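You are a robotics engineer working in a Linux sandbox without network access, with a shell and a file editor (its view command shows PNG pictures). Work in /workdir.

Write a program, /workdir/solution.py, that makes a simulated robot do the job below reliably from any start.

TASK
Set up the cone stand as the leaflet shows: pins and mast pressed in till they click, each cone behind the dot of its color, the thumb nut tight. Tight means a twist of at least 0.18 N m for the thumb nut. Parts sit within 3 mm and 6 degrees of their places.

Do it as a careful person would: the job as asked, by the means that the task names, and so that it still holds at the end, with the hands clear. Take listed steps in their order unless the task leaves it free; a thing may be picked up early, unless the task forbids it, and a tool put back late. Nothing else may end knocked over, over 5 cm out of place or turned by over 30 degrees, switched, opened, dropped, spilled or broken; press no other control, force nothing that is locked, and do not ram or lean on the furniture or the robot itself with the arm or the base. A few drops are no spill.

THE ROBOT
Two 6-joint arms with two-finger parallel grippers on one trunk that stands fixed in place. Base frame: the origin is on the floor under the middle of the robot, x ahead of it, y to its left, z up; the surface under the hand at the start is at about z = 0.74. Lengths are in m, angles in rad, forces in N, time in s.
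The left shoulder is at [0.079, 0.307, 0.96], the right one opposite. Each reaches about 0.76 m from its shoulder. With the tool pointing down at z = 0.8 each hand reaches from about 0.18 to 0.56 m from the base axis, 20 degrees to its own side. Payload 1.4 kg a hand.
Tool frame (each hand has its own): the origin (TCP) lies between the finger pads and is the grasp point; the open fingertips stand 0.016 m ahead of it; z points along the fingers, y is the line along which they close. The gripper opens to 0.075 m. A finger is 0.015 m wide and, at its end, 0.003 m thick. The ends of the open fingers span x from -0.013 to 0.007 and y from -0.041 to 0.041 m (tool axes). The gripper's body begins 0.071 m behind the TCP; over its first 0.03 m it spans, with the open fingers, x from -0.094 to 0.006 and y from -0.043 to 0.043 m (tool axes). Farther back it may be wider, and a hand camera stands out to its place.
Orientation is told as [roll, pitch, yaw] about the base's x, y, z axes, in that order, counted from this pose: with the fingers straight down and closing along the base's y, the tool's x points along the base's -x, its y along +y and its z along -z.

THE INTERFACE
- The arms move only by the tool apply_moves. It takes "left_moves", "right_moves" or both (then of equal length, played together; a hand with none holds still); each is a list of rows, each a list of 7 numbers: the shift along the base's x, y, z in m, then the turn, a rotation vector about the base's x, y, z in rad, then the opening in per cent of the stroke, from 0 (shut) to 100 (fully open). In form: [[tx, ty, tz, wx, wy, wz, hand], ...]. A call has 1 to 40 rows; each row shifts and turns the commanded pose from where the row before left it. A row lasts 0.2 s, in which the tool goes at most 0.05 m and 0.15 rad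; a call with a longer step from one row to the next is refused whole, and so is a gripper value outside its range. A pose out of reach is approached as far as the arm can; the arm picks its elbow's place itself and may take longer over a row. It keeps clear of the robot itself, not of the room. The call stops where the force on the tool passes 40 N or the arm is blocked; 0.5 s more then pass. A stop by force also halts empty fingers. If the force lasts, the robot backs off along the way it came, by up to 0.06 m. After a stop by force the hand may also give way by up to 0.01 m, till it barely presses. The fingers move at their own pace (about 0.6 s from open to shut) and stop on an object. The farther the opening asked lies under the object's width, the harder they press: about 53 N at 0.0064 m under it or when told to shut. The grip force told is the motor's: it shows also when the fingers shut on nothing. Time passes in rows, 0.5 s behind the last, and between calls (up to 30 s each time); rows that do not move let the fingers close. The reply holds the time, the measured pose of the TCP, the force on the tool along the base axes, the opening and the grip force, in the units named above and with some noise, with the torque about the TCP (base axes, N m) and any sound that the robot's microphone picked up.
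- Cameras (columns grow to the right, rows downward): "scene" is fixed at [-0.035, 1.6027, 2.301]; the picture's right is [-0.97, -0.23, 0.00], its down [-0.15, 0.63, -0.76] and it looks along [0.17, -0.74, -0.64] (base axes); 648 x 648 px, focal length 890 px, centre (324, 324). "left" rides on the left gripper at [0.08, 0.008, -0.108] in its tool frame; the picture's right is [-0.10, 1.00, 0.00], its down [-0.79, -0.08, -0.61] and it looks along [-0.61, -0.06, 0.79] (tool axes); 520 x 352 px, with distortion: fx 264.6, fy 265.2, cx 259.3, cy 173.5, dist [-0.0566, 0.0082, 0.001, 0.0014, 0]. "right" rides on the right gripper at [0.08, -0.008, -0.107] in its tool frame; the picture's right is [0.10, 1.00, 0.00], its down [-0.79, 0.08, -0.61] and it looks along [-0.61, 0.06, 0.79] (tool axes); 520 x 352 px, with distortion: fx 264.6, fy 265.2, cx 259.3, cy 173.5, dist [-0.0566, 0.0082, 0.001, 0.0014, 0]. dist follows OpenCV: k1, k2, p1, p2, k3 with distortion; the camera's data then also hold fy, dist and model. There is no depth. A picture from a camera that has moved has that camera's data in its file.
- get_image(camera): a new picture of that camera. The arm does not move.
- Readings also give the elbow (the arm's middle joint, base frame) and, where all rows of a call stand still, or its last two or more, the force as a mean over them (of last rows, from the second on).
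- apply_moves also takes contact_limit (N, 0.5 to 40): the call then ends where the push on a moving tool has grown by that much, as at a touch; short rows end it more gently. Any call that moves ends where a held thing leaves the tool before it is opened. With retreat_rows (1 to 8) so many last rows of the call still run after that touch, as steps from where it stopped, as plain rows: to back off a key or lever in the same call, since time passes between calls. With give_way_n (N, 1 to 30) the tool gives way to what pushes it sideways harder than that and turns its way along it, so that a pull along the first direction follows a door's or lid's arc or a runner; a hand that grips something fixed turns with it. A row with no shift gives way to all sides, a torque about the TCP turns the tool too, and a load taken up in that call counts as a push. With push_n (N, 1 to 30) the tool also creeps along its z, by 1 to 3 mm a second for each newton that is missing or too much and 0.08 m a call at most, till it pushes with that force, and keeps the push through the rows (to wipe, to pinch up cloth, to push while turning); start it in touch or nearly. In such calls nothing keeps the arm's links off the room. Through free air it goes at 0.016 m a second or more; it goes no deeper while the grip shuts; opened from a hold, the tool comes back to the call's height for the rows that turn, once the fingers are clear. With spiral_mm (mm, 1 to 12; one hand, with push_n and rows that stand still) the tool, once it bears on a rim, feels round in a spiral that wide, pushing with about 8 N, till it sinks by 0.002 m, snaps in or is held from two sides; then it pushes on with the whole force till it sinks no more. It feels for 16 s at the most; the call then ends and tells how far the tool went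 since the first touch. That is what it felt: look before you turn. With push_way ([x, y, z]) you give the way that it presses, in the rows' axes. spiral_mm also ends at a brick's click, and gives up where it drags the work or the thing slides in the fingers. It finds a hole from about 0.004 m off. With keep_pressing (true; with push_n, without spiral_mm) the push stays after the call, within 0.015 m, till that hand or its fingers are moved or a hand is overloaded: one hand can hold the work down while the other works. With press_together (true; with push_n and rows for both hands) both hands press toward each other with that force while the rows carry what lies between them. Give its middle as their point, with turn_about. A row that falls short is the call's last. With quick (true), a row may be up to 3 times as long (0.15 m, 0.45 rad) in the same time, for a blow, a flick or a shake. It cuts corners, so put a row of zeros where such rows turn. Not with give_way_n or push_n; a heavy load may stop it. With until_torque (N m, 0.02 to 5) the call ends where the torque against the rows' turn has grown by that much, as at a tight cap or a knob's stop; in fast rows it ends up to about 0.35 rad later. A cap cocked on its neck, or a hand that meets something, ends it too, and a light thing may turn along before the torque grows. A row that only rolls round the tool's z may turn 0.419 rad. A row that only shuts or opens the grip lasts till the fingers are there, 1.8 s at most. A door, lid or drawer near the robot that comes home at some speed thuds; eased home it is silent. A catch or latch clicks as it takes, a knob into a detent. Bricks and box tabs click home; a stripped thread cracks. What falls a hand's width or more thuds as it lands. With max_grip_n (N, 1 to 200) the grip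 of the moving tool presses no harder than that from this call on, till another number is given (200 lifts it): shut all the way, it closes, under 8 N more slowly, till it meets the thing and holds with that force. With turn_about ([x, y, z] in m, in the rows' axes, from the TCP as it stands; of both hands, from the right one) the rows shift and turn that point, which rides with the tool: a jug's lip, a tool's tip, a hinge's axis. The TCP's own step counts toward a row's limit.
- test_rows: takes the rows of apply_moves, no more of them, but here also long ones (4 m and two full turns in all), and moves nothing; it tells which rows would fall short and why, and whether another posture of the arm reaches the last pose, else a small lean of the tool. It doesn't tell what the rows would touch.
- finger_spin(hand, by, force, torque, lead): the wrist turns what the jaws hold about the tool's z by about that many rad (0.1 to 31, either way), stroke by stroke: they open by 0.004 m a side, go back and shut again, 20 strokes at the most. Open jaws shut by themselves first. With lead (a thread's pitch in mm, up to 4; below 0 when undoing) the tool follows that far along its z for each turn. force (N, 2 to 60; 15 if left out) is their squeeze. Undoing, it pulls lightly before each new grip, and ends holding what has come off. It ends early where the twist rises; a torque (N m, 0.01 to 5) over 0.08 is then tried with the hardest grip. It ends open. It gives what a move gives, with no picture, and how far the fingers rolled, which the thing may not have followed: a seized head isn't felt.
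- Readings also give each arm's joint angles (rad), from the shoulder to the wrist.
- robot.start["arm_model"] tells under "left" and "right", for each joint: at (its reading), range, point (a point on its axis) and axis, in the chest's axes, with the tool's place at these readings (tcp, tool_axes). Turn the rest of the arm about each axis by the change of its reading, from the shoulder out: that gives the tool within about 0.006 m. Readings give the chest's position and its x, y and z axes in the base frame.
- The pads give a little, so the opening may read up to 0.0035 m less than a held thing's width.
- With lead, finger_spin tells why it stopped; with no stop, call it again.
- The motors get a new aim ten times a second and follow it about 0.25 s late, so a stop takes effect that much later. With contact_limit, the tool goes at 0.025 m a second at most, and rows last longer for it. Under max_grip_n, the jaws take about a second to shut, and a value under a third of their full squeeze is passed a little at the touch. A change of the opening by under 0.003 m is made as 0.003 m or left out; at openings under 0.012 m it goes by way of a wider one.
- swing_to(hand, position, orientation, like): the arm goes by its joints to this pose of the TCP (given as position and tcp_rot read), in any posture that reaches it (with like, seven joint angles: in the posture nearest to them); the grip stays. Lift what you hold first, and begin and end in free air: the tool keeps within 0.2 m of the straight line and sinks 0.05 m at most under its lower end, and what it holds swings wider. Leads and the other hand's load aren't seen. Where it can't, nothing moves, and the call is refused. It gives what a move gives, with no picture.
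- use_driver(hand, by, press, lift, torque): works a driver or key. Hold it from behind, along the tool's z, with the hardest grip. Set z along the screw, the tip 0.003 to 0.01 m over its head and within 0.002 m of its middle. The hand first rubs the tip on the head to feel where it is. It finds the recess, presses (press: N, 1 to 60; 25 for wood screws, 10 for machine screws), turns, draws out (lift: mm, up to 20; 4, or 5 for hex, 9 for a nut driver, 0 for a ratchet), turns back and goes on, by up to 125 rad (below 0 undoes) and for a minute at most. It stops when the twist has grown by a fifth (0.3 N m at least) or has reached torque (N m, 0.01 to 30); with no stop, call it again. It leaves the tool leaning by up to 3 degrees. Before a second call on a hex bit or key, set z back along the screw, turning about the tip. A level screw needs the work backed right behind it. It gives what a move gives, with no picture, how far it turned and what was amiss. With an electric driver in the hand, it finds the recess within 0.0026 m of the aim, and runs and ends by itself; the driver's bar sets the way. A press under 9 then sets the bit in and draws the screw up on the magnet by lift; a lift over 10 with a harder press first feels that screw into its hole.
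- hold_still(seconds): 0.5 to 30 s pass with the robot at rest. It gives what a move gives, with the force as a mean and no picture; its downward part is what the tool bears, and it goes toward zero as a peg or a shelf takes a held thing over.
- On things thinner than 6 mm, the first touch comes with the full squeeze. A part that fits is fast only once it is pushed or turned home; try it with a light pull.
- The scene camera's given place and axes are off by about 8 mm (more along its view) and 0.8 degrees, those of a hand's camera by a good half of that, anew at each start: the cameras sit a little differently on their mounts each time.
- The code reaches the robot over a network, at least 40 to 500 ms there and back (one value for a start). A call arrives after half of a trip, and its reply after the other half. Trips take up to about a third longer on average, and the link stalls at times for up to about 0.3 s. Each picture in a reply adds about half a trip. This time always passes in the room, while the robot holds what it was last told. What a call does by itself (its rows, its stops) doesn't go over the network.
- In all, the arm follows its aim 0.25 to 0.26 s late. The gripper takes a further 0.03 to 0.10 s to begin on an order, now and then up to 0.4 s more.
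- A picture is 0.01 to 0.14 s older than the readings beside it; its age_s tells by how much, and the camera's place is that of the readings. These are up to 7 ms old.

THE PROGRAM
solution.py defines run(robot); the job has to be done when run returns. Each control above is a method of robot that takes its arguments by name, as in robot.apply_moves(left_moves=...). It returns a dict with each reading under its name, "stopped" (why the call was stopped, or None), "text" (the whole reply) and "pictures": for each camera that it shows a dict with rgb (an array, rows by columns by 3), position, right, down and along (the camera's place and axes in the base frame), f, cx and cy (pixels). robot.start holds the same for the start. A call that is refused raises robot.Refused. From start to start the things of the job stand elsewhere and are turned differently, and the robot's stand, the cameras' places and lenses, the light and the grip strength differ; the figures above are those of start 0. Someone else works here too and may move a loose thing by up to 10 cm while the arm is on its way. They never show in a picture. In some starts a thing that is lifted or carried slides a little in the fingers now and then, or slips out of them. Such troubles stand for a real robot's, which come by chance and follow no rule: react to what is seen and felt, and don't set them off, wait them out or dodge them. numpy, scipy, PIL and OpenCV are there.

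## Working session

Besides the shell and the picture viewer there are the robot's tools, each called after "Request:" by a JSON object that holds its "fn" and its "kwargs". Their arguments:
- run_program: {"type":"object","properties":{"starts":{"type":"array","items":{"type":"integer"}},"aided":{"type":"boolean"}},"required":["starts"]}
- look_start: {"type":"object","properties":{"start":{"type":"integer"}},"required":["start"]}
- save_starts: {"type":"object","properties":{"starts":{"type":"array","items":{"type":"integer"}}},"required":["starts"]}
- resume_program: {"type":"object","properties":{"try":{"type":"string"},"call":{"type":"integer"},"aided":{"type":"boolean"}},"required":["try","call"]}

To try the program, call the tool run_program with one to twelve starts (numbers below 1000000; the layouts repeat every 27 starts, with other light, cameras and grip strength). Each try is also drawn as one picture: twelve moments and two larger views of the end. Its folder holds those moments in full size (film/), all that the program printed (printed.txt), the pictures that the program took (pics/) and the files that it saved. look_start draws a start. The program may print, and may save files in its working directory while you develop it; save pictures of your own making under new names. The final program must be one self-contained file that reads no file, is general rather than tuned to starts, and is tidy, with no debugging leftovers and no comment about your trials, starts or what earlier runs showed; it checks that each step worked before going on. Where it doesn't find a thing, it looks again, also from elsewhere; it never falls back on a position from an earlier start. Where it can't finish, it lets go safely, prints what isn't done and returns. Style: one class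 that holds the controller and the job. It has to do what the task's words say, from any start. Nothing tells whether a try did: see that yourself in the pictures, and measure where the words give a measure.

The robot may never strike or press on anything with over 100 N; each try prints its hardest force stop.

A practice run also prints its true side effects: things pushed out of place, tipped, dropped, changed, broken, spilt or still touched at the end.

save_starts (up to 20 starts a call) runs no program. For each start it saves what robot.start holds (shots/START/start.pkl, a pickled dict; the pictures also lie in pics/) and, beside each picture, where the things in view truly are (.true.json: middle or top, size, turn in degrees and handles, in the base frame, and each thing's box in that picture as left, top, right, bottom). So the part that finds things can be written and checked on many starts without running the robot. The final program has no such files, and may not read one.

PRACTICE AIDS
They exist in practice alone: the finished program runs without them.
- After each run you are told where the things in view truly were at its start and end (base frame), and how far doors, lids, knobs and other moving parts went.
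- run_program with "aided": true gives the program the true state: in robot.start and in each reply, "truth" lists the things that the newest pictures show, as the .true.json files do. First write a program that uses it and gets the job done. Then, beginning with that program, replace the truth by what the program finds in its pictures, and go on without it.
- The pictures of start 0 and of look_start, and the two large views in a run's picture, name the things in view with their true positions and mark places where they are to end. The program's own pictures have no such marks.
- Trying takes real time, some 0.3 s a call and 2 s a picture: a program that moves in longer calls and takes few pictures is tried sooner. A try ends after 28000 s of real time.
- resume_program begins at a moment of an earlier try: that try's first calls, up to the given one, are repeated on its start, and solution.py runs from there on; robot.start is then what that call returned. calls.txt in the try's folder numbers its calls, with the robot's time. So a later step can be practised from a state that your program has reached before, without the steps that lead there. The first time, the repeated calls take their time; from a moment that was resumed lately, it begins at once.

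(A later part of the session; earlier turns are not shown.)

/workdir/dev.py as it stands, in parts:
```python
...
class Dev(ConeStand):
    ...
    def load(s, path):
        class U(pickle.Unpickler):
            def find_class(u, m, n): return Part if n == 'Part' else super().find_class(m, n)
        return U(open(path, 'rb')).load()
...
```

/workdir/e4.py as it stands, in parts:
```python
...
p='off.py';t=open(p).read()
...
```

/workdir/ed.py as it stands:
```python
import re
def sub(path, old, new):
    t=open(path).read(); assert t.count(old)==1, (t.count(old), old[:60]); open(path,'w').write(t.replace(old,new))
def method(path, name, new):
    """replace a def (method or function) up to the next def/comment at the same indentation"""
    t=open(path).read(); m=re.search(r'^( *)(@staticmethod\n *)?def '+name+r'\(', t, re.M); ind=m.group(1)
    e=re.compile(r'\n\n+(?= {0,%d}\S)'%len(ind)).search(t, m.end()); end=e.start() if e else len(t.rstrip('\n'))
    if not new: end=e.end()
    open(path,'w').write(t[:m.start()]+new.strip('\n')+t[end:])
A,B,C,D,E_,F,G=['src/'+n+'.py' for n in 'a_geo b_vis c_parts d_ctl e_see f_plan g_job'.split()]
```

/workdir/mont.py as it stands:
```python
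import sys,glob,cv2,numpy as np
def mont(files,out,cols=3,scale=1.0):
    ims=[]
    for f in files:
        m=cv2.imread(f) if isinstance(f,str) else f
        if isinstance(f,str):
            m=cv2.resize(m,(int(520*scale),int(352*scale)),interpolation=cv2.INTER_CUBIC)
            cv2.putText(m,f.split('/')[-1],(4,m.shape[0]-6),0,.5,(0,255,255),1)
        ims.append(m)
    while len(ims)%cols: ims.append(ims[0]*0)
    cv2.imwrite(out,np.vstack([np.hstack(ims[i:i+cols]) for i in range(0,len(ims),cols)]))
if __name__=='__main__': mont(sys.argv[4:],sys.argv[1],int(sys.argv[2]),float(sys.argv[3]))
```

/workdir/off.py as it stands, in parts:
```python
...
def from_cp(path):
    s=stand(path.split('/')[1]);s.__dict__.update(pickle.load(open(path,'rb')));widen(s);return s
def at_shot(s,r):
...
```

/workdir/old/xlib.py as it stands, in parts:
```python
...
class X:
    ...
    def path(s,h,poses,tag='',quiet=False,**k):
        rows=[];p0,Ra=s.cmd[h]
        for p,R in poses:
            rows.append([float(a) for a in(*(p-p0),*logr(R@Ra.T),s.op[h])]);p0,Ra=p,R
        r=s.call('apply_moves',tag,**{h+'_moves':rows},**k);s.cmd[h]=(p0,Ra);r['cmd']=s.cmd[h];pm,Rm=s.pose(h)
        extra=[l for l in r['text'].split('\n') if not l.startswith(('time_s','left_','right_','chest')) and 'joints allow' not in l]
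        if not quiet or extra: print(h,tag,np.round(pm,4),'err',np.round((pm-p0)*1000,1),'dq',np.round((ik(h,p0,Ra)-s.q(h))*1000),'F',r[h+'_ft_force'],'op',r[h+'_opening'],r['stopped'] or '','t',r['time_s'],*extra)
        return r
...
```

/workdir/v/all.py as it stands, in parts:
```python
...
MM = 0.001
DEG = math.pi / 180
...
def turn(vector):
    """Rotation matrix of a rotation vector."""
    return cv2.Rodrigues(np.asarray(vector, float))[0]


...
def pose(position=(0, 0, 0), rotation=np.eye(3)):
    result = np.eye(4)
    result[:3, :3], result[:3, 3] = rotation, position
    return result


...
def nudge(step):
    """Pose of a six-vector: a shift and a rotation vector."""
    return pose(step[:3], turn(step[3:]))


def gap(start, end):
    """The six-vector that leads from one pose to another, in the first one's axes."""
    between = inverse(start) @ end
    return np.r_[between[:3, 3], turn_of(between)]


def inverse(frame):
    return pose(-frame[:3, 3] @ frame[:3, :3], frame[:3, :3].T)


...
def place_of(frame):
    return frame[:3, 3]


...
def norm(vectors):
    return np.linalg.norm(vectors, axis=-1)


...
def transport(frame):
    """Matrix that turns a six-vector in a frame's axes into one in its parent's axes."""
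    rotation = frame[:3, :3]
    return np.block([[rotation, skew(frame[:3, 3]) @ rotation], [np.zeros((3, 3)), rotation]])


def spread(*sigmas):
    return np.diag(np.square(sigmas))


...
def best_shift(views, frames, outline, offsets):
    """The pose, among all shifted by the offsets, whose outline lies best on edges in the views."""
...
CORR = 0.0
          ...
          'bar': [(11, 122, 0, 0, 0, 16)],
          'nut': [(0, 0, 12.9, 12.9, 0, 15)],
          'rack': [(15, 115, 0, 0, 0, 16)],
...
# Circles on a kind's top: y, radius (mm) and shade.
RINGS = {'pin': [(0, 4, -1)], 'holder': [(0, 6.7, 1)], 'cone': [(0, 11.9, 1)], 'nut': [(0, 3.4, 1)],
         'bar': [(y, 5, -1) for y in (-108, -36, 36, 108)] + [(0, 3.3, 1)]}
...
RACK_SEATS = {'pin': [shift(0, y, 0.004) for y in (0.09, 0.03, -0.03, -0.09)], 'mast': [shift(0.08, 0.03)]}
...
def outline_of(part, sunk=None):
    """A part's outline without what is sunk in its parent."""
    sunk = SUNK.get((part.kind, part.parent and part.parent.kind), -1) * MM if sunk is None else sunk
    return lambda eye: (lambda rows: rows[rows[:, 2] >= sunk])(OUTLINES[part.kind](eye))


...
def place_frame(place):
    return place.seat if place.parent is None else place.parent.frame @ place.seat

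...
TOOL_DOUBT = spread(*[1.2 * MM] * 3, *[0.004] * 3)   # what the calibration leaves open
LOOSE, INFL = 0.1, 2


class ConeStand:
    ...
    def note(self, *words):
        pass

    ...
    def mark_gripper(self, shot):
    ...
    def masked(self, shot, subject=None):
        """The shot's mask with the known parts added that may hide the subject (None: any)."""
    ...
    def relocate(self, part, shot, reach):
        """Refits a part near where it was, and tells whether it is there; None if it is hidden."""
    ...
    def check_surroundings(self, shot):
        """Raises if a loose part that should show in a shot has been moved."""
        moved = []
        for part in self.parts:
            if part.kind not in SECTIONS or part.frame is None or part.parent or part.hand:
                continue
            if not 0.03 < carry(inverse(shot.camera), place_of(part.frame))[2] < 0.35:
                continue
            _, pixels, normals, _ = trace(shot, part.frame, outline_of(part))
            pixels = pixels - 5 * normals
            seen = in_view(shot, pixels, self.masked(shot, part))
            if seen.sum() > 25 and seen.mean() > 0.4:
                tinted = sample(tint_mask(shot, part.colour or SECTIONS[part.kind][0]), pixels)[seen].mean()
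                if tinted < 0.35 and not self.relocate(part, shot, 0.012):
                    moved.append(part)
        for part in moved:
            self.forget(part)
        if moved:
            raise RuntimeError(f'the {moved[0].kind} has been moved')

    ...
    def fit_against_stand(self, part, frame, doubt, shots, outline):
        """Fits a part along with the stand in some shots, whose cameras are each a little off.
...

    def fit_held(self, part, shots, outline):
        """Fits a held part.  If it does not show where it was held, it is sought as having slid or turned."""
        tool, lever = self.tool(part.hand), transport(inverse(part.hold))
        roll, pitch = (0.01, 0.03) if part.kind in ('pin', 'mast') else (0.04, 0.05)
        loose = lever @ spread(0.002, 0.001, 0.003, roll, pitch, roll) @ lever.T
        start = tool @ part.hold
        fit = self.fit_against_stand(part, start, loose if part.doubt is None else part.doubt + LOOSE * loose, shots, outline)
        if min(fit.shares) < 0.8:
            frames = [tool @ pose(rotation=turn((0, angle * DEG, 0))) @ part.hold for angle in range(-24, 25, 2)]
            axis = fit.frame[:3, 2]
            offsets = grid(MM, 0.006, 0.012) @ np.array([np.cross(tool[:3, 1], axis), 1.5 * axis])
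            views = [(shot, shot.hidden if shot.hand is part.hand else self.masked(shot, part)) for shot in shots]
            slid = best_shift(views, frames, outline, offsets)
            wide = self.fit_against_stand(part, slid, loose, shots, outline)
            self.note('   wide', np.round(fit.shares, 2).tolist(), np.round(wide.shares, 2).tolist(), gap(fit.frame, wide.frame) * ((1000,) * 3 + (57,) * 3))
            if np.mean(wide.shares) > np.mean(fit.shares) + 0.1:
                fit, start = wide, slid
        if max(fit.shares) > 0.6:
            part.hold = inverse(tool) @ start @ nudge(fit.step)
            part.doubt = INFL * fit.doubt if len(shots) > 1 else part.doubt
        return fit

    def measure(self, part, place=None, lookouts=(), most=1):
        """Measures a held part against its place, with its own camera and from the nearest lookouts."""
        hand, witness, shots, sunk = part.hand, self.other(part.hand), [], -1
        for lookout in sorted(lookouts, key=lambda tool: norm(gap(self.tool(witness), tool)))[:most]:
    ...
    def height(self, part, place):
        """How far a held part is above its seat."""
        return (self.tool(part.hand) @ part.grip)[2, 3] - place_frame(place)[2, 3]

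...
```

```bash
cd /workdir && sed -n 1,232p src/b_vis.py
```

```text
# --------------------------------------------------------------------------------- pictures

def make_shot(picture, camera):
    """A picture with its lens, the camera's pose and the layers that the edge search uses."""
    rgb = np.ascontiguousarray(picture['rgb'])
    smooth = cv2.GaussianBlur(rgb.astype(np.float32), (0, 0), 0.8)
    logs = cv2.GaussianBlur(np.log(smooth + 15), (0, 0), 1.0)
    return Record(rgb=rgb, smooth=smooth, camera=camera, hidden=np.zeros(rgb.shape[:2], np.uint8),
                  slope_u=cv2.Sobel(logs, -1, 1, 0) / 8, slope_v=cv2.Sobel(logs, -1, 0, 1) / 8,
                  focal=np.array([picture['f'], picture.get('fy', picture['f'])]),
                  centre=np.array([picture['cx'], picture['cy']]),
                  lens=np.array(picture.get('dist', np.zeros(5)), float))


def project(shot, points):
    """Pixels of points; those far outside the view all land outside the picture."""
    local = carry(inverse(shot.camera), points)
    flat = np.clip(local[..., :2] / np.maximum(local[..., 2:], 1e-3), -1.6, 1.6)
    x, y = flat[..., 0], flat[..., 1]
    k1, k2, p1, p2, k3 = shot.lens
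    r = x * x + y * y
    gain = 1 + r * (k1 + r * (k2 + r * k3))
    bent = np.stack([x * gain + 2 * p1 * x * y + p2 * (r + 2 * x * x),
                     y * gain + 2 * p2 * x * y + p1 * (r + 2 * y * y)], -1)
    return bent * shot.focal + shot.centre


def rays(shot, pixels):
    matrix = np.array([[shot.focal[0], 0, shot.centre[0]], [0, shot.focal[1], shot.centre[1]],
                       [0, 0, 1]])
    flat = cv2.undistortPoints(np.reshape(pixels, (-1, 1, 2)).astype(float), matrix, shot.lens)
    return np.c_[flat[:, 0], np.ones(len(flat))] @ shot.camera[:3, :3].T


def on_level(shot, pixels, height):
    """Where the rays of pixels meet a level plane."""
    way, eye = rays(shot, pixels), place_of(shot.camera)
    return eye + way * (height - eye[2]) / np.minimum(way[:, 2:], -1e-3)


def sample(layer, pixels):
    grid = np.float32(pixels).reshape(-1, pixels.shape[-2], 2)
    values = cv2.remap(layer, grid, None, cv2.INTER_LINEAR)
    return values.reshape(pixels.shape[:-1] + layer.shape[2:])


def in_view(shot, pixels, hidden=None):
    hidden = shot.hidden if hidden is None else hidden
    size = np.array(hidden.shape[::-1])
    index = np.clip(np.round(pixels), 0, size - 1).astype(int)
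    inside = ((pixels > 3) & (pixels < size - 4)).all(-1)
    return inside & (hidden[index[..., 1], index[..., 0]] == 0)


def cover(mask, shot, points, border=2):
    """Marks the convex hull of points in a mask."""
    hull = cv2.convexHull(np.int32(np.round(project(shot, points))))
    cv2.fillConvexPoly(mask, hull, 1)
    cv2.polylines(mask, [hull], True, 1, 2 * border + 1)


# An outline is an array of rows (point, tangent, shade).  Seen from the camera, it runs
# counterclockwise round what it bounds; shade is 1 where that is darker than its surround,
# -1 where it is lighter and 0 where it may be either.

def line(start, end, count, shade=0):
    start, end = np.array(start, float), np.array(end, float)
    steps = (np.arange(count)[:, None] + 1) / (count + 1)
    return np.c_[start + steps * (end - start), np.tile([*unit(end - start), shade], (count, 1))]


def arc(centre, radius, count, shade=0, middle=0.0, half=math.pi):
    angles = middle + half * (2 * np.arange(count) + 1 - count) / count
    out = np.c_[np.cos(angles), np.sin(angles), np.zeros(count)]
    return np.c_[centre + radius * out, np.cross(UP, out), np.full(count, shade)]


def frame_lines(centre, half_x, half_y, counts, shade=0):
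    corners = centre + np.array([[1, -1, 0], [1, 1, 0], [-1, 1, 0], [-1, -1, 0]]) * (half_x, half_y, 0)
    return np.vstack([line(corners[i], corners[(i + 1) % 4], counts[i % 2], shade) for i in range(4)])


def trace(shot, frame, outline):
    """Points, pixels, outward normals and shades of an outline at a pose."""
    rows = outline(carry(inverse(frame), place_of(shot.camera)))
    points = carry(frame, rows[:, :3])
    pixels = project(shot, points)
    along = unit(project(shot, points + 1e-4 * rows[:, 3:6] @ frame[:3, :3].T) - pixels)
    return points, pixels, np.c_[-along[:, 1], along[:, 0]], rows[:, 6]


def edge_strength(shot, pixels, normals, shades):
    """0 to 1: how clearly an edge of the right direction and shade lies at each pixel."""
    du, dv = sample(shot.slope_u, pixels), sample(shot.slope_v, pixels)
    across = du * normals[:, :1] + dv * normals[:, 1:]
    along = dv * normals[:, :1] - du * normals[:, 1:]
    right_way = across.sum(-1) * shades >= 0
    return np.clip((norm(across) - 0.7 * norm(along)) * right_way / 0.08, 0, 1)


def best_shift(views, frames, outline, offsets):
    """The pose, among all shifted by the offsets, whose outline lies best on edges in the views."""
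    def scores(frame, shot, hidden):
        points, _, normals, shades = trace(shot, frame, outline)
        pixels = project(shot, points + offsets[:, None])
        seen = in_view(shot, pixels, hidden)
        return (edge_strength(shot, pixels, normals, shades) * seen).sum(1) / (
            0.7 * seen.sum(1) + 0.3 * seen.sum(1).max() + 1)

    table = np.array([sum(scores(frame, *view) for view in views) for frame in frames])
    row, column = np.unravel_index(table.argmax(), table.shape)
    return pose(offsets[column]) @ frames[row]


def grid(step, *reaches):
    axes = [np.arange(-round(reach / step), round(reach / step) + 1) * step for reach in reaches]
    return np.stack(np.meshgrid(*axes), -1).reshape(-1, len(reaches))


def find_edges(shot, pixels, normals, shades, reach):
    """Offset along each normal of the strongest edge within reach, and its contrast."""
    steps = np.arange(-reach - 1, reach + 1.01, 0.5)
    profile = sample(shot.smooth, pixels[:, None] + steps[:, None] * normals[:, None])
    rise = profile[:, 2:] - profile[:, :-2]
    height = norm(rise) * (rise.sum(-1) * shades[:, None] >= 0)
    steps = steps[1:-1]
    peak = (height[:, 1:-1] >= height[:, :-2]) & (height[:, 1:-1] >= height[:, 2:])
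    best = (peak * height[:, 1:-1] / (1 + (steps[1:-1] / reach) ** 2)).argmax(1)
    rows = np.arange(len(pixels))
    before, top, after = height[rows, best], height[rows, best + 1], height[rows, best + 2]
    offsets = steps[best + 1] + 0.25 * (before - after) / np.minimum(before - 2 * top + after, -1e-6)
    found = peak[rows, best]
    return np.where(found, offsets, 0), found * top / (profile[rows, best + 2].mean(-1) + 15)


def sighting(shot, hidden, outline, frame, lever=np.eye(6)):
    """An outline that should show at a pose in a shot; the lever turns the unknowns into its move."""
    return Record(shot=shot, hidden=hidden, outline=outline, frame=frame, lever=lever)


def adjust(sights, doubt, reaches=(5, 4, 3, 2, 2)):
    """Finds the unknowns that lay all sights' outlines on edges; doubt is their covariance before.

    Light and blur make things look a little wider or slimmer, so each sight's swell is fitted too.
    Returns the unknowns and their covariance.  Each sight is left with its fitted pose, the count of
    its points in view, and the number and the share of those that found an edge.
    """
    size = len(doubt)
    known = block_diag(np.linalg.inv(doubt), np.eye(len(sights)) / 0.6 ** 2)
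    state = np.zeros(len(known))

    def misses(k, extra=0.0):
        sight = sights[k]
        frame = sight.frame @ nudge(sight.lever @ state[:size] + extra)
        return ((project(sight.shot, carry(frame, sight.points)) - sight.goals) * sight.normals).sum(1) + state[size + k]

    for reach in reaches:
        for sight in sights:
            frame = sight.frame @ nudge(sight.lever @ state[:size])
            points, pixels, normals, shades = trace(sight.shot, frame, sight.outline)
            offsets, contrast = find_edges(sight.shot, pixels, normals, shades, reach)
            seen = in_view(sight.shot, pixels, sight.hidden)
            sight.points, sight.normals = carry(inverse(frame), points)[seen], normals[seen]
            sight.goals = (pixels + offsets[:, None] * normals)[seen]
            sight.trust = np.clip((contrast[seen] - 0.03) / 0.12, 0, 1)
        for _ in range(3):
            information, pull = known, known @ state
            for k, sight in enumerate(sights):
                miss = misses(k)
                slopes = np.zeros((len(state), len(miss)))
                slopes[:size] = sight.lever.T @ [(misses(k, 1e-5 * axis) - miss) / 1e-5 for axis in np.eye(6)]
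                slopes[size + k] = 1
                weighted = slopes * sight.trust / (1 + (3 * miss / reach) ** 2) ** 2 / (0.6 ** 2 + CORR * len(miss))
                information, pull = information + weighted @ slopes.T, pull + weighted @ miss
            state = state - np.linalg.solve(information, pull)
    for k, sight in enumerate(sights):
        sight.count, sight.hits = len(sight.trust), int(((abs(misses(k)) < 0.8) & (sight.trust > 0.15)).sum())
        sight.share, sight.frame = sight.hits / max(sight.count, 1), sight.frame @ nudge(sight.lever @ state[:size])
    return state[:size], np.linalg.inv(information)[:size, :size]


CORR = 0.0


def fit_outline(view, outline, start, doubt, reaches=(4, 3, 2, 2)):
    """Fits one outline in a view, which is a shot and the mask of what is hidden in it."""
    fit = sighting(*view, outline, start)
    fit.doubt = adjust([fit], doubt, reaches)[1]
    return fit


# ---------------------------------------------------------------------------------- gripper

# The open fingers' outline as the left camera sees it (mm, tool frame); the right is its mirror.
FINGER_CORNERS = np.array([
    (7.5, -66.3, -63.7), (7.0, -45.0, -11.6), (7.0, -40.2, 15.8), (6.0, -37.9, 16.3),
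    (-6.0, -37.4, 15.0), (-60.5, -39.7, -52.4), (-67.2, 41.2, -46.7), (-6.0, 37.4, 14.3),
    (5.6, 37.9, 16.9), (6.9, 40.2, 16.1), (7.2, 45.0, -11.9), (7.2, 62.4, -53.4),
    (8.5, 2.8, -64.3), (7.9, 27.5, -63.9)]) * MM
FINGER_EDGES = [(0, 1, 10), (1, 2, 6), (2, 3, 2), (3, 4, 3), (4, 5, 14), (6, 7, 14), (7, 8, 3),
                (8, 9, 2), (9, 10, 6), (10, 11, 10), (12, 13, 6)]
STROKE = 0.075


def finger_outline(side):
    corners = FINGER_CORNERS * (1, -side, 1)
    rows = np.vstack([line(corners[a], corners[b], count, 1) for a, b, count in FINGER_EDGES])
    rows[:, 3:6] *= side
    return lambda eye: rows


def gripper_pieces(opening):
    """Corners of convex pieces that together fill the gripper, in the tool frame."""
    tip = [(7, 0, 16.5), (7, 3, 16.5), (-6, 0, 15.5), (-6, 3, 15.5)]
    knee = [(7.5, 0, -12), (7.5, 8, -12), (-30, 0, -12), (-30, 5, -12)]
    root = [(8, 2, -53), (8, 28, -53), (8, 2, -75), (8, 30, -75), (-75, 2, -60), (-75, 30, -75)]
    pieces = [(np.array(piece) * MM + (0, opening / 2, 0)) * (1, s, 1)
              for piece in (tip + knee, knee + root) for s in (-1, 1)]
    wide = max(0.05, opening / 2 + 0.03)
    return pieces + [np.array([(x, y, z) for x in (0.009, -0.09) for y in (-wide, wide)
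                               for z in (-0.062, -0.1)])]


# ------------------------------------------------------------------------------------- base
# Its frame lies on the table under its middle; x points away from the row of dots.

BASE_HALF = (0.066, 0.146)
BASE_TOP, SOCKET_TOP = 0.021, 0.045
SLOTS = np.array([1.5, 0.5, -0.5, -1.5]) * 0.072
HOLES = np.array([(-0.016, y, BASE_TOP) for y in SLOTS])
DOTS = np.array([(-0.056, y, BASE_TOP) for y in SLOTS])
```

```bash
cd /workdir && cat t34.py shots.py vw.py t17.py; ls runs | tr '\n' ' '; ls runs/028_start16
```

```text
from off import *
# true position of a held part in the tool frame over the measures: jumps = slips
for run in sorted(os.listdir('runs')):
  if not run.startswith(tuple(sys.argv[1].split(','))) or not glob.glob(f'runs/{run}/cp_*') or not os.path.exists(f'runs/{run}/log.pkl'): continue
  L=pickle.load(open(f'runs/{run}/log.pkl','rb'))['shots'];bt=None;prev=None;out=[];n=0
  for r in L:
    b=[t for t in r['truth'] or () if 'stand base' in t['name']]
    if b: bt=shift(*b[0]['centre'][:2],TABLE)@spin((b[0]['yaw']+90)*DEG)
    if 'parts' not in r: continue
    held=[p for p in r['parts'] if p['hand']]
    if not held: prev=None;continue
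    p=held[0]
    if p['hand']!=r['hand'] or not r['tag'].startswith('measure'): continue
    c=[t for t in r['truth'] if ('cone' if t['name'].endswith('thread cone') else KINDS.get(t['name']))==p['kind']]
    if not c: continue
    G=r['parts'][0]['frame']@inverse(bt);mid=carry(r['tool']@p['grip'],UP*SHAPES[p['kind']][-1][-1]*MM/2)
    t=min(c,key=lambda t:norm(carry(G,t['centre'])-mid));true=carry(inverse(r['tool']),carry(G,t['centre']))
    if prev is None: prev=carry(p['grip'],UP*SHAPES[p['kind']][-1][-1]*MM/2);first=True;n+=1
    d=r['tool'][:3,:3]@(true-prev)*1000
    if norm(d)>(9 if first else 5): out.append(f"{p['kind']}@{r['n']}{'F'*first} {d.round()}")
    prev=true;first=False
  print(run,n,*out[:9])
import sys,pickle,cv2,numpy as np
from mont import mont
class Lazy(dict):
    def __missing__(s,k):
        if k!='rgb': raise KeyError(k)
        return (cv2.imread(s['path']) if s['path'] else cv2.imdecode(s['jpg'],1))[...,::-1].copy()
def load(run): 
    L=pickle.load(open(f'runs/{run}/log.pkl','rb'))
    for s in L['shots']:
        if 'png' in s: s['rgb']=cv2.imdecode(s['png'],1)
    import glob,os
    fs=sorted([f for f in glob.glob(f'runs/{run}/pics/*.png') if not os.path.basename(f).startswith('000')],key=lambda f:int(os.path.basename(f).split('_')[0]))
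    fs+=[None]*len(L['shots'])
    J=sum([pickle.load(open(f,'rb')) for f in sorted(glob.glob(f'runs/{run}/jpegs*.pkl'))],[])+[None]*len(fs)
    L['shots']=[Lazy(s,run=run,path=f,jpg=j) for s,f,j in zip(L['shots'],fs,J)]
    return L
if __name__=='__main__':
    L=load(sys.argv[1])['shots'];sel=eval('np.r_['+sys.argv[2]+']') if len(sys.argv)>2 else range(len(L))
    cols=int(sys.argv[3]) if len(sys.argv)>3 else 3;sc=float(sys.argv[4]) if len(sys.argv)>4 else 1
    crop=eval(sys.argv[5]) if len(sys.argv)>5 else None
    ims=[]
    for i in sel:
        if i>=len(L): break
        s=L[i];m=s['rgb'][...,::-1]
        if crop: m=m[crop[1]:crop[3],crop[0]:crop[2]]
        m=cv2.resize(m,None,fx=sc,fy=sc,interpolation=cv2.INTER_CUBIC);cv2.putText(m,f"{i} c{s['n']} {s['hand'][0]} {s['tag']}",(4,m.shape[0]-6),0,.5,(0,255,255),1);ims.append(m)
    mont(ims,'v/a.png',cols);print(len(L))
from off import *
# vw.py "RUN:[calls] RUN:[calls]" scale radius z cols: held part (red, as believed before the measure) in the shots taken at these calls
sc=float(sys.argv[2]) if len(sys.argv)>2 else 1;rad=int(sys.argv[3]) if len(sys.argv)>3 else 0;z=float(sys.argv[4])/1000 if len(sys.argv)>4 else 0;ims=[]
for item in sys.argv[1].split():
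  run,sel=item.split(':');sel=eval(sel);L=load(run)['shots'];s=from_cp(sorted(glob.glob(f'runs/{run}/cp_*'))[0])
  for r in L:
    if r['n'] not in sel: continue
    sh=at_shot(s,r);items=[];c=carry(s.tool(sh.hand),(0,0,0));hid=None
    for p in s.parts:
        if p.hand:
            items.append((s.tool(p.hand)@p.grip,OUTLINES[p.kind],(0,0,255)));c=carry(items[-1][0],UP*z)
            if p.hand is not sh.hand: p.frame=items[-1][0];hid=s.masked(sh,p)
        elif p.frame is not None and carry(inverse(sh.camera),place_of(p.frame))[2]>.03 and p.kind in r['tag']:
            items.append((p.frame,outline_of(p),(0,255,0)))
            if rad and not any(q.hand for q in s.parts): c=carry(p.frame,UP*z)
    if os.environ.get('MASK'):
        hid=sh.hidden if hid is None else hid;e=(hid>0)&~(cv2.erode(hid,np.ones((3,3),np.uint8))>0);sh.rgb[e]=sh.rgb[e]//2+(127,127,0)
    m=draw(sh,items,sc,(*project(sh,c),rad) if rad else None,hid);cv2.putText(m,f"{run[9:]}:{r['n']} {r['hand']} {r['tag']}",(4,16),0,.5,(0,255,255),1);ims.append(m)
mont(ims,'v/a.png',int(sys.argv[5]) if len(sys.argv)>5 else 3)
from off import *
# why can a part not be taken?  t17.py "[(start, kind, x, y)]"
def why(s,part,leans=None):
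    spec=GRIPS[part.kind];rows=[]
    near=[p for p in s.parts if p is not part and p.frame is not None and not (p.kind in ORDER and ORDER.index(p.kind)<ORDER.index(part.kind))]
    groups={'trunk':TRUNK[:1],'post':TRUNK[1:],'clutter':s.clutter or [floor(.6)]}
    for p in near: groups[p.kind]=groups.get(p.kind,[])+blocks_of(p)
    for hand,lean,az,roll,follow in itertools.product(s.hands,leans or spec.leans,spec.azimuths,(0,-9,9,-17,17,-25,25),(1,.5,0)):
        if (roll and follow!=1) or (follow!=1 and tilt_of(part.frame)<5*DEG): continue
        way=Record(azimuth=az*DEG,lean=lean*DEG,follow=follow,roll=roll*DEG);tool=s.grasp_pose(part,way)
        tools=[tool, shift(z=spec.lift) @ tool, tool @ shift(z=-0.045), tool @ shift(z=-0.09)];qs=[s.joints(hand,t) for t in tools]
        jr=[joint_room(q) for q in qs]
        if min(jr)<-.1: continue
        c={k:[clearance(s.balls(hand,q,spec.wide,False),g) for q in qs] for k,g in groups.items()}
        k=min(c,key=lambda k:min(c[k]));sc=min(min(jr)/.2,min(c[k])/.015);q=qs[int(np.argmin(jr))]
        j=int(np.argmin(np.r_[q-JOINT_LOW,JOINT_HIGH-q,(q[2]-.4)/3]))
        rows.append((sc-abs(roll)/100,f'{hand.name} lean {lean} az {az} roll {roll} f {follow} room {np.round(jr,2).tolist()} j{j} {k} {np.array(c[k])*1000}'))
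    for r in sorted(rows,reverse=True)[:6]: print(f'   {r[0]:.2f}',r[1])
for k,kind,x,y in eval(sys.argv[1]):
    s=load_sv(k) if os.path.exists(f'v/sv_start{k}.pkl') else true_stand(k)
    part=min([p for p in s.parts if p.kind==kind],key=lambda p:norm(p.frame[:2,3]-(x/1000,y/1000)));print(k,kind,show(part.frame),part.frame[:3,2]*10)
    why(s,part,eval(sys.argv[2]) if len(sys.argv)>2 else None)
003_start4 004_start11 004_start6 005_start4 006_start4 007_start4 008_start4 009_start4 010_start4 011_start4 012_start4 013_start4 014_start4 015_start4 016_start4 017_start0 017_start1 018_start10 018_start13 018_start15 018_start19 018_start2 018_start21 018_start23 018_start26 018_start3 018_start5 018_start6 018_start9 019_start1 019_start2 020_start2 021_start2 021_start5 021_start9 022_start2 023_start1 023_start10 023_start13 023_start2 024_start0 024_start1 024_start10 024_start12 024_start13 024_start14 024_start16 024_start2 024_start7 024_start8 025_start6 026_start6 027_start0 027_start1 027_start10 027_start12 027_start14 027_start16 027_start2 027_start20 027_start7 027_start8 028_start0 028_start1 028_start10 028_start12 028_start14 028_start16 028_start20 028_start3 028_start4 028_start6 028_start7 028_start8 029_start15 calls.txt
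cp_01_mast.pkl
cp_02_mast.pkl
cp_03_bar.pkl
film
film.png
jpegs0.pkl
log.pkl
log.txt
pics
printed.txt
solution.py
```

```bash
cd /workdir && cat > e7.py <<'EOF'
from ed import *
sub(C,"'nut': [(0, 0, 12.9, 12.9, 0, 15)],","'nut': [(0, 0, 12.7, 12.7, 0.3, 13.8)],")
sub(C,"'nut': [(0, 3.4, 1)]","'nut': [(0, 3.2, 1)]")
sub(B,"(0.6 ** 2 + CORR * len(miss))","0.6 ** 2")
sub(B,"CORR = 0.0\n\n\n","")
sub(D,"LOOSE, INFL = 0.1, 2\n","")
sub(E_,"if tinted < 0.35 and not self.relocate(part, shot, 0.012):","if tinted < 0.35 and self.relocate(part, shot, 0.012) is False:")
method(E_,'fit_held','''
    def fit_held(self, part, shots, outline):
        """Fits a held part where it was held, and also seeks it as having slid or turned in the fingers."""
        tool, lever, slim = self.tool(part.hand), transport(inverse(part.hold)), part.kind in RACK_SEATS
        roll, pitch = (0.01, 0.03) if slim else (0.04, 0.05)
        loose = lever @ spread(0.002, 0.001, 0.003, roll, pitch, roll) @ lever.T
        start = tool @ part.hold
        fit = self.fit_against_stand(part, start, loose if part.doubt is None else part.doubt + 0.1 * loose, shots, outline)
        if slim or min(fit.shares) < 0.8:
            frames = [tool @ pose(rotation=turn((0, angle * DEG, 0))) @ part.hold for angle in range(-24, 25, 2)]
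            axis = fit.frame[:3, 2]
            offsets = np.array([aside * np.cross(tool[:3, 1], axis) + along * axis for aside in range(-6, 7)
                                for along in np.arange(-45 if slim else -18, 18.1, 1.5)]) * MM
            views = [(shot, shot.hidden if shot.hand is part.hand else self.masked(shot, part)) for shot in shots]
            slid = best_shift(views, frames, outline, offsets)
            wide = self.fit_against_stand(part, slid, loose, shots, outline)
            self.note('   wide', np.round(fit.shares, 2).tolist(), np.round(wide.shares, 2).tolist(), gap(fit.frame, wide.frame) * ((1000,) * 3 + (57,) * 3))
            margin = 0.04 if slim and gap(fit.frame, wide.frame)[2] < -5 * MM else 0.1
            if np.mean(wide.shares) > np.mean(fit.shares) + margin:
                fit, start = wide, slid
        if max(fit.shares) > 0.6:
            part.hold = inverse(tool) @ start @ nudge(fit.step)
            part.doubt = 2 * fit.doubt if len(shots) > 1 else part.doubt
        return fit
''')
EOF
python3 e7.py && cat > t36.py <<'EOF'
from off import *
# replay all measures of slim parts; list those where the wide search differs by >4 mm
for run in sorted(os.listdir('runs')):
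  if not run.startswith(tuple(sys.argv[1].split(','))) or not glob.glob(f'runs/{run}/cp_*') or not os.path.exists(f'runs/{run}/log.pkl'): continue
  L=load(run)['shots'];s=from_cp(sorted(glob.glob(f'runs/{run}/cp_*'))[0]);grp=[];n=0;out=[]
  if L[-1]['path'] is None and L[-1]['jpg'] is None: continue
  for r in L:
    if not r['tag'].startswith('measure'): grp=[];continue
    grp.append(r);held=[p for p in r['parts'] if p['hand']]
    if not held or held[0]['hand']!=r['hand']: continue
    g,grp=grp,[]
    if held[0]['kind'] not in('pin','mast'): continue
    shots=[at_shot(s,x) for x in g]
    for sh in shots: s.mark_gripper(sh)
    part=shots[-1].hand.load;part.frame=s.tool(part.hand)@part.grip
    if s.places: pl=min([p for p in s.places if p.kind==part.kind],key=lambda p:norm(place_of(place_frame(p))[:2]-part.frame[:2,3]));sunk=pl.entry-s.height(part,pl) if len(g)>1 else -1
    notes=[];s.note=lambda *a:notes.append(a)
    s.fit_held(part,shots,outline_of(part,sunk));n+=1
    a=notes[0]
    if norm(a[3][:3])>4 and np.mean(a[2])>np.mean(a[1])-.03: out.append(f"  {part.kind}@{r['n']} {a[1]} {a[2]} {a[3]}")
  print(run,n,*out,sep='\n' if out else ' ',flush=True)
EOF
time python3 t36.py 028,027
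```

```text
028_start0 5
028_start1
5
  mast@108 [0.94] [0.92] [16.4 -0.6 -3.4 -0.1 -5.4 -0. ]
  mast@127 [0.93, 0.95, 0.83] [0.95, 0.96, 0.81] [ 0.1 -0.  -5.1  0.  -0.   0.5]
  mast@133 [0.97, 0.86] [0.98, 0.85] [ 0.1  0.  -4.2 -0.  -0.   0.3]
028_start10 5
028_start12
6
  mast@123 [0.98, 0.97] [0.99, 0.95] [10.7  1.  -3.5  0.2 -2.6  0.1]
  mast@129 [0.97, 0.92, 0.99] [0.97, 0.9, 0.95] [-0.   0.  -4.4  0.   0.  -0.1]
  mast@141 [0.94, 0.93, 0.99] [0.93, 0.91, 0.94] [ 0.  -0.  -5.4 -0.  -0.  -0.1]
028_start14
6
  mast@169 [0.99] [1.0] [ 4.6 -0.5  0.9 -0.  -0.   0.1]
  mast@190 [0.92, 0.93, 0.84] [0.84, 0.94, 0.83] [-0.1  0.1 -9.9  0.   0.1 -0.3]
  mast@201 [0.88, 0.84] [0.85, 0.83] [ 2.7 -0.3 -7.5 -0.1 -1.1 -0. ]
028_start16
36
  mast@81 [0.82] [0.89] [  9.6  -0.8 -30.4  -0.1  -1.1   0.2]
  mast@94 [0.34, 0.35] [0.85, 0.51] [ 16.8   0.2 -28.5  -0.6  -5.8  -0.1]
  mast@102 [0.41, 0.82, 0.73] [0.82, 0.88, 0.76] [  0.   -1.4 -39.9  -0.1   0.2  -0.1]
  mast@110 [0.84, 0.45, 0.35] [0.9, 0.54, 0.49] [ -0.   -0.7 -40.5  -0.2   0.1   0.1]
  mast@118 [0.51, 0.82, 0.64] [0.48, 0.87, 0.79] [ -0.2   0.7 -42.1   0.    0.1   0.1]
  mast@126 [0.85, 0.38, 0.27] [0.85, 0.38, 0.47] [ -0.1  -1.  -40.5  -0.2   0.2   0.1]
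  mast@129 [0.48, 0.27] [0.91, 0.4] [  9.1  -1.7 -47.9   0.1  -0.3   0.7]
  mast@137 [0.18, 0.11, 0.14] [0.22, 0.77, 0.2] [ 39.6   0.4 -27.3   0.1 -15.7  -0.6]
  mast@154 [0.91] [0.9] [-2.3  0.3 -4.   0.1  0.9  0.3]
  mast@159 [0.89] [0.96] [ 1.9 -0.3 -6.  -0.1  0.   0.3]
  mast@162 [0.83] [0.85] [ -1.4   0.  -10.4   0.1   2.2   0.2]
  mast@220 [0.79, 0.36] [0.78, 0.37] [  0.1  -0.2 -17.1   0.2   0.   -0. ]
  mast@236 [0.85, 0.89, 0.36] [0.83, 0.87, 0.35] [-0.1  0.6 -6.2  0.3 -0.  -0.7]
  mast@266 [0.92, 0.94, 0.38] [0.91, 0.9, 0.35] [ 0.   0.5 -7.   0.3  0.  -0.7]
  mast@273 [0.94, 0.91, 0.86] [0.92, 0.89, 0.81] [-0.   0.3 -4.1  0.1 -0.  -0.4]
  mast@308 [0.85, 0.82, 0.87] [0.85, 0.82, 0.83] [ 0.2  0.1 -5.5  0.  -0.1 -0.1]
028_start20
7
  mast@139 [0.98, 0.86, 0.99] [0.99, 0.88, 0.93] [ 0.   0.1 -5.5  0.  -0.  -0.1]
028_start3
5
  mast@100 [0.99] [0.99] [ 4.1 -0.3  1.5 -0.2 -2.4  0. ]
  mast@105 [0.49, 0.88] [0.87, 0.87] [-8.9  1.7  0.1 -0.  -0.  -0.2]
  mast@121 [0.76, 0.84, 0.88] [0.77, 0.87, 0.85] [ 0.   0.  -4.8 -0.  -0.   0.3]
028_start4
4
  mast@84 [0.93] [0.99] [-5.3  0.6  1.   0.1  0.9 -0.3]
  mast@89 [0.47, 0.63] [0.96, 0.66] [-10.9   1.4   3.7  -0.1   0.7  -0.1]
028_start6 5
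028_start7
6
  mast@121 [1.0] [0.99] [16.8 -1.2 -0.9 -0.2 -5.1  0.1]
  mast@147 [0.96, 0.82, 0.84] [0.96, 0.82, 0.85] [ 0.  -0.  -5.4 -0.  -0.  -0. ]
028_start8
6
  mast@110 [0.9, 0.84, 0.86] [0.9, 0.84, 0.8] [-0.2  0.  -4.6 -0.   0.1 -0.4]
real	4m7.655s
user	4m4.802s
sys	0m5.191s
```

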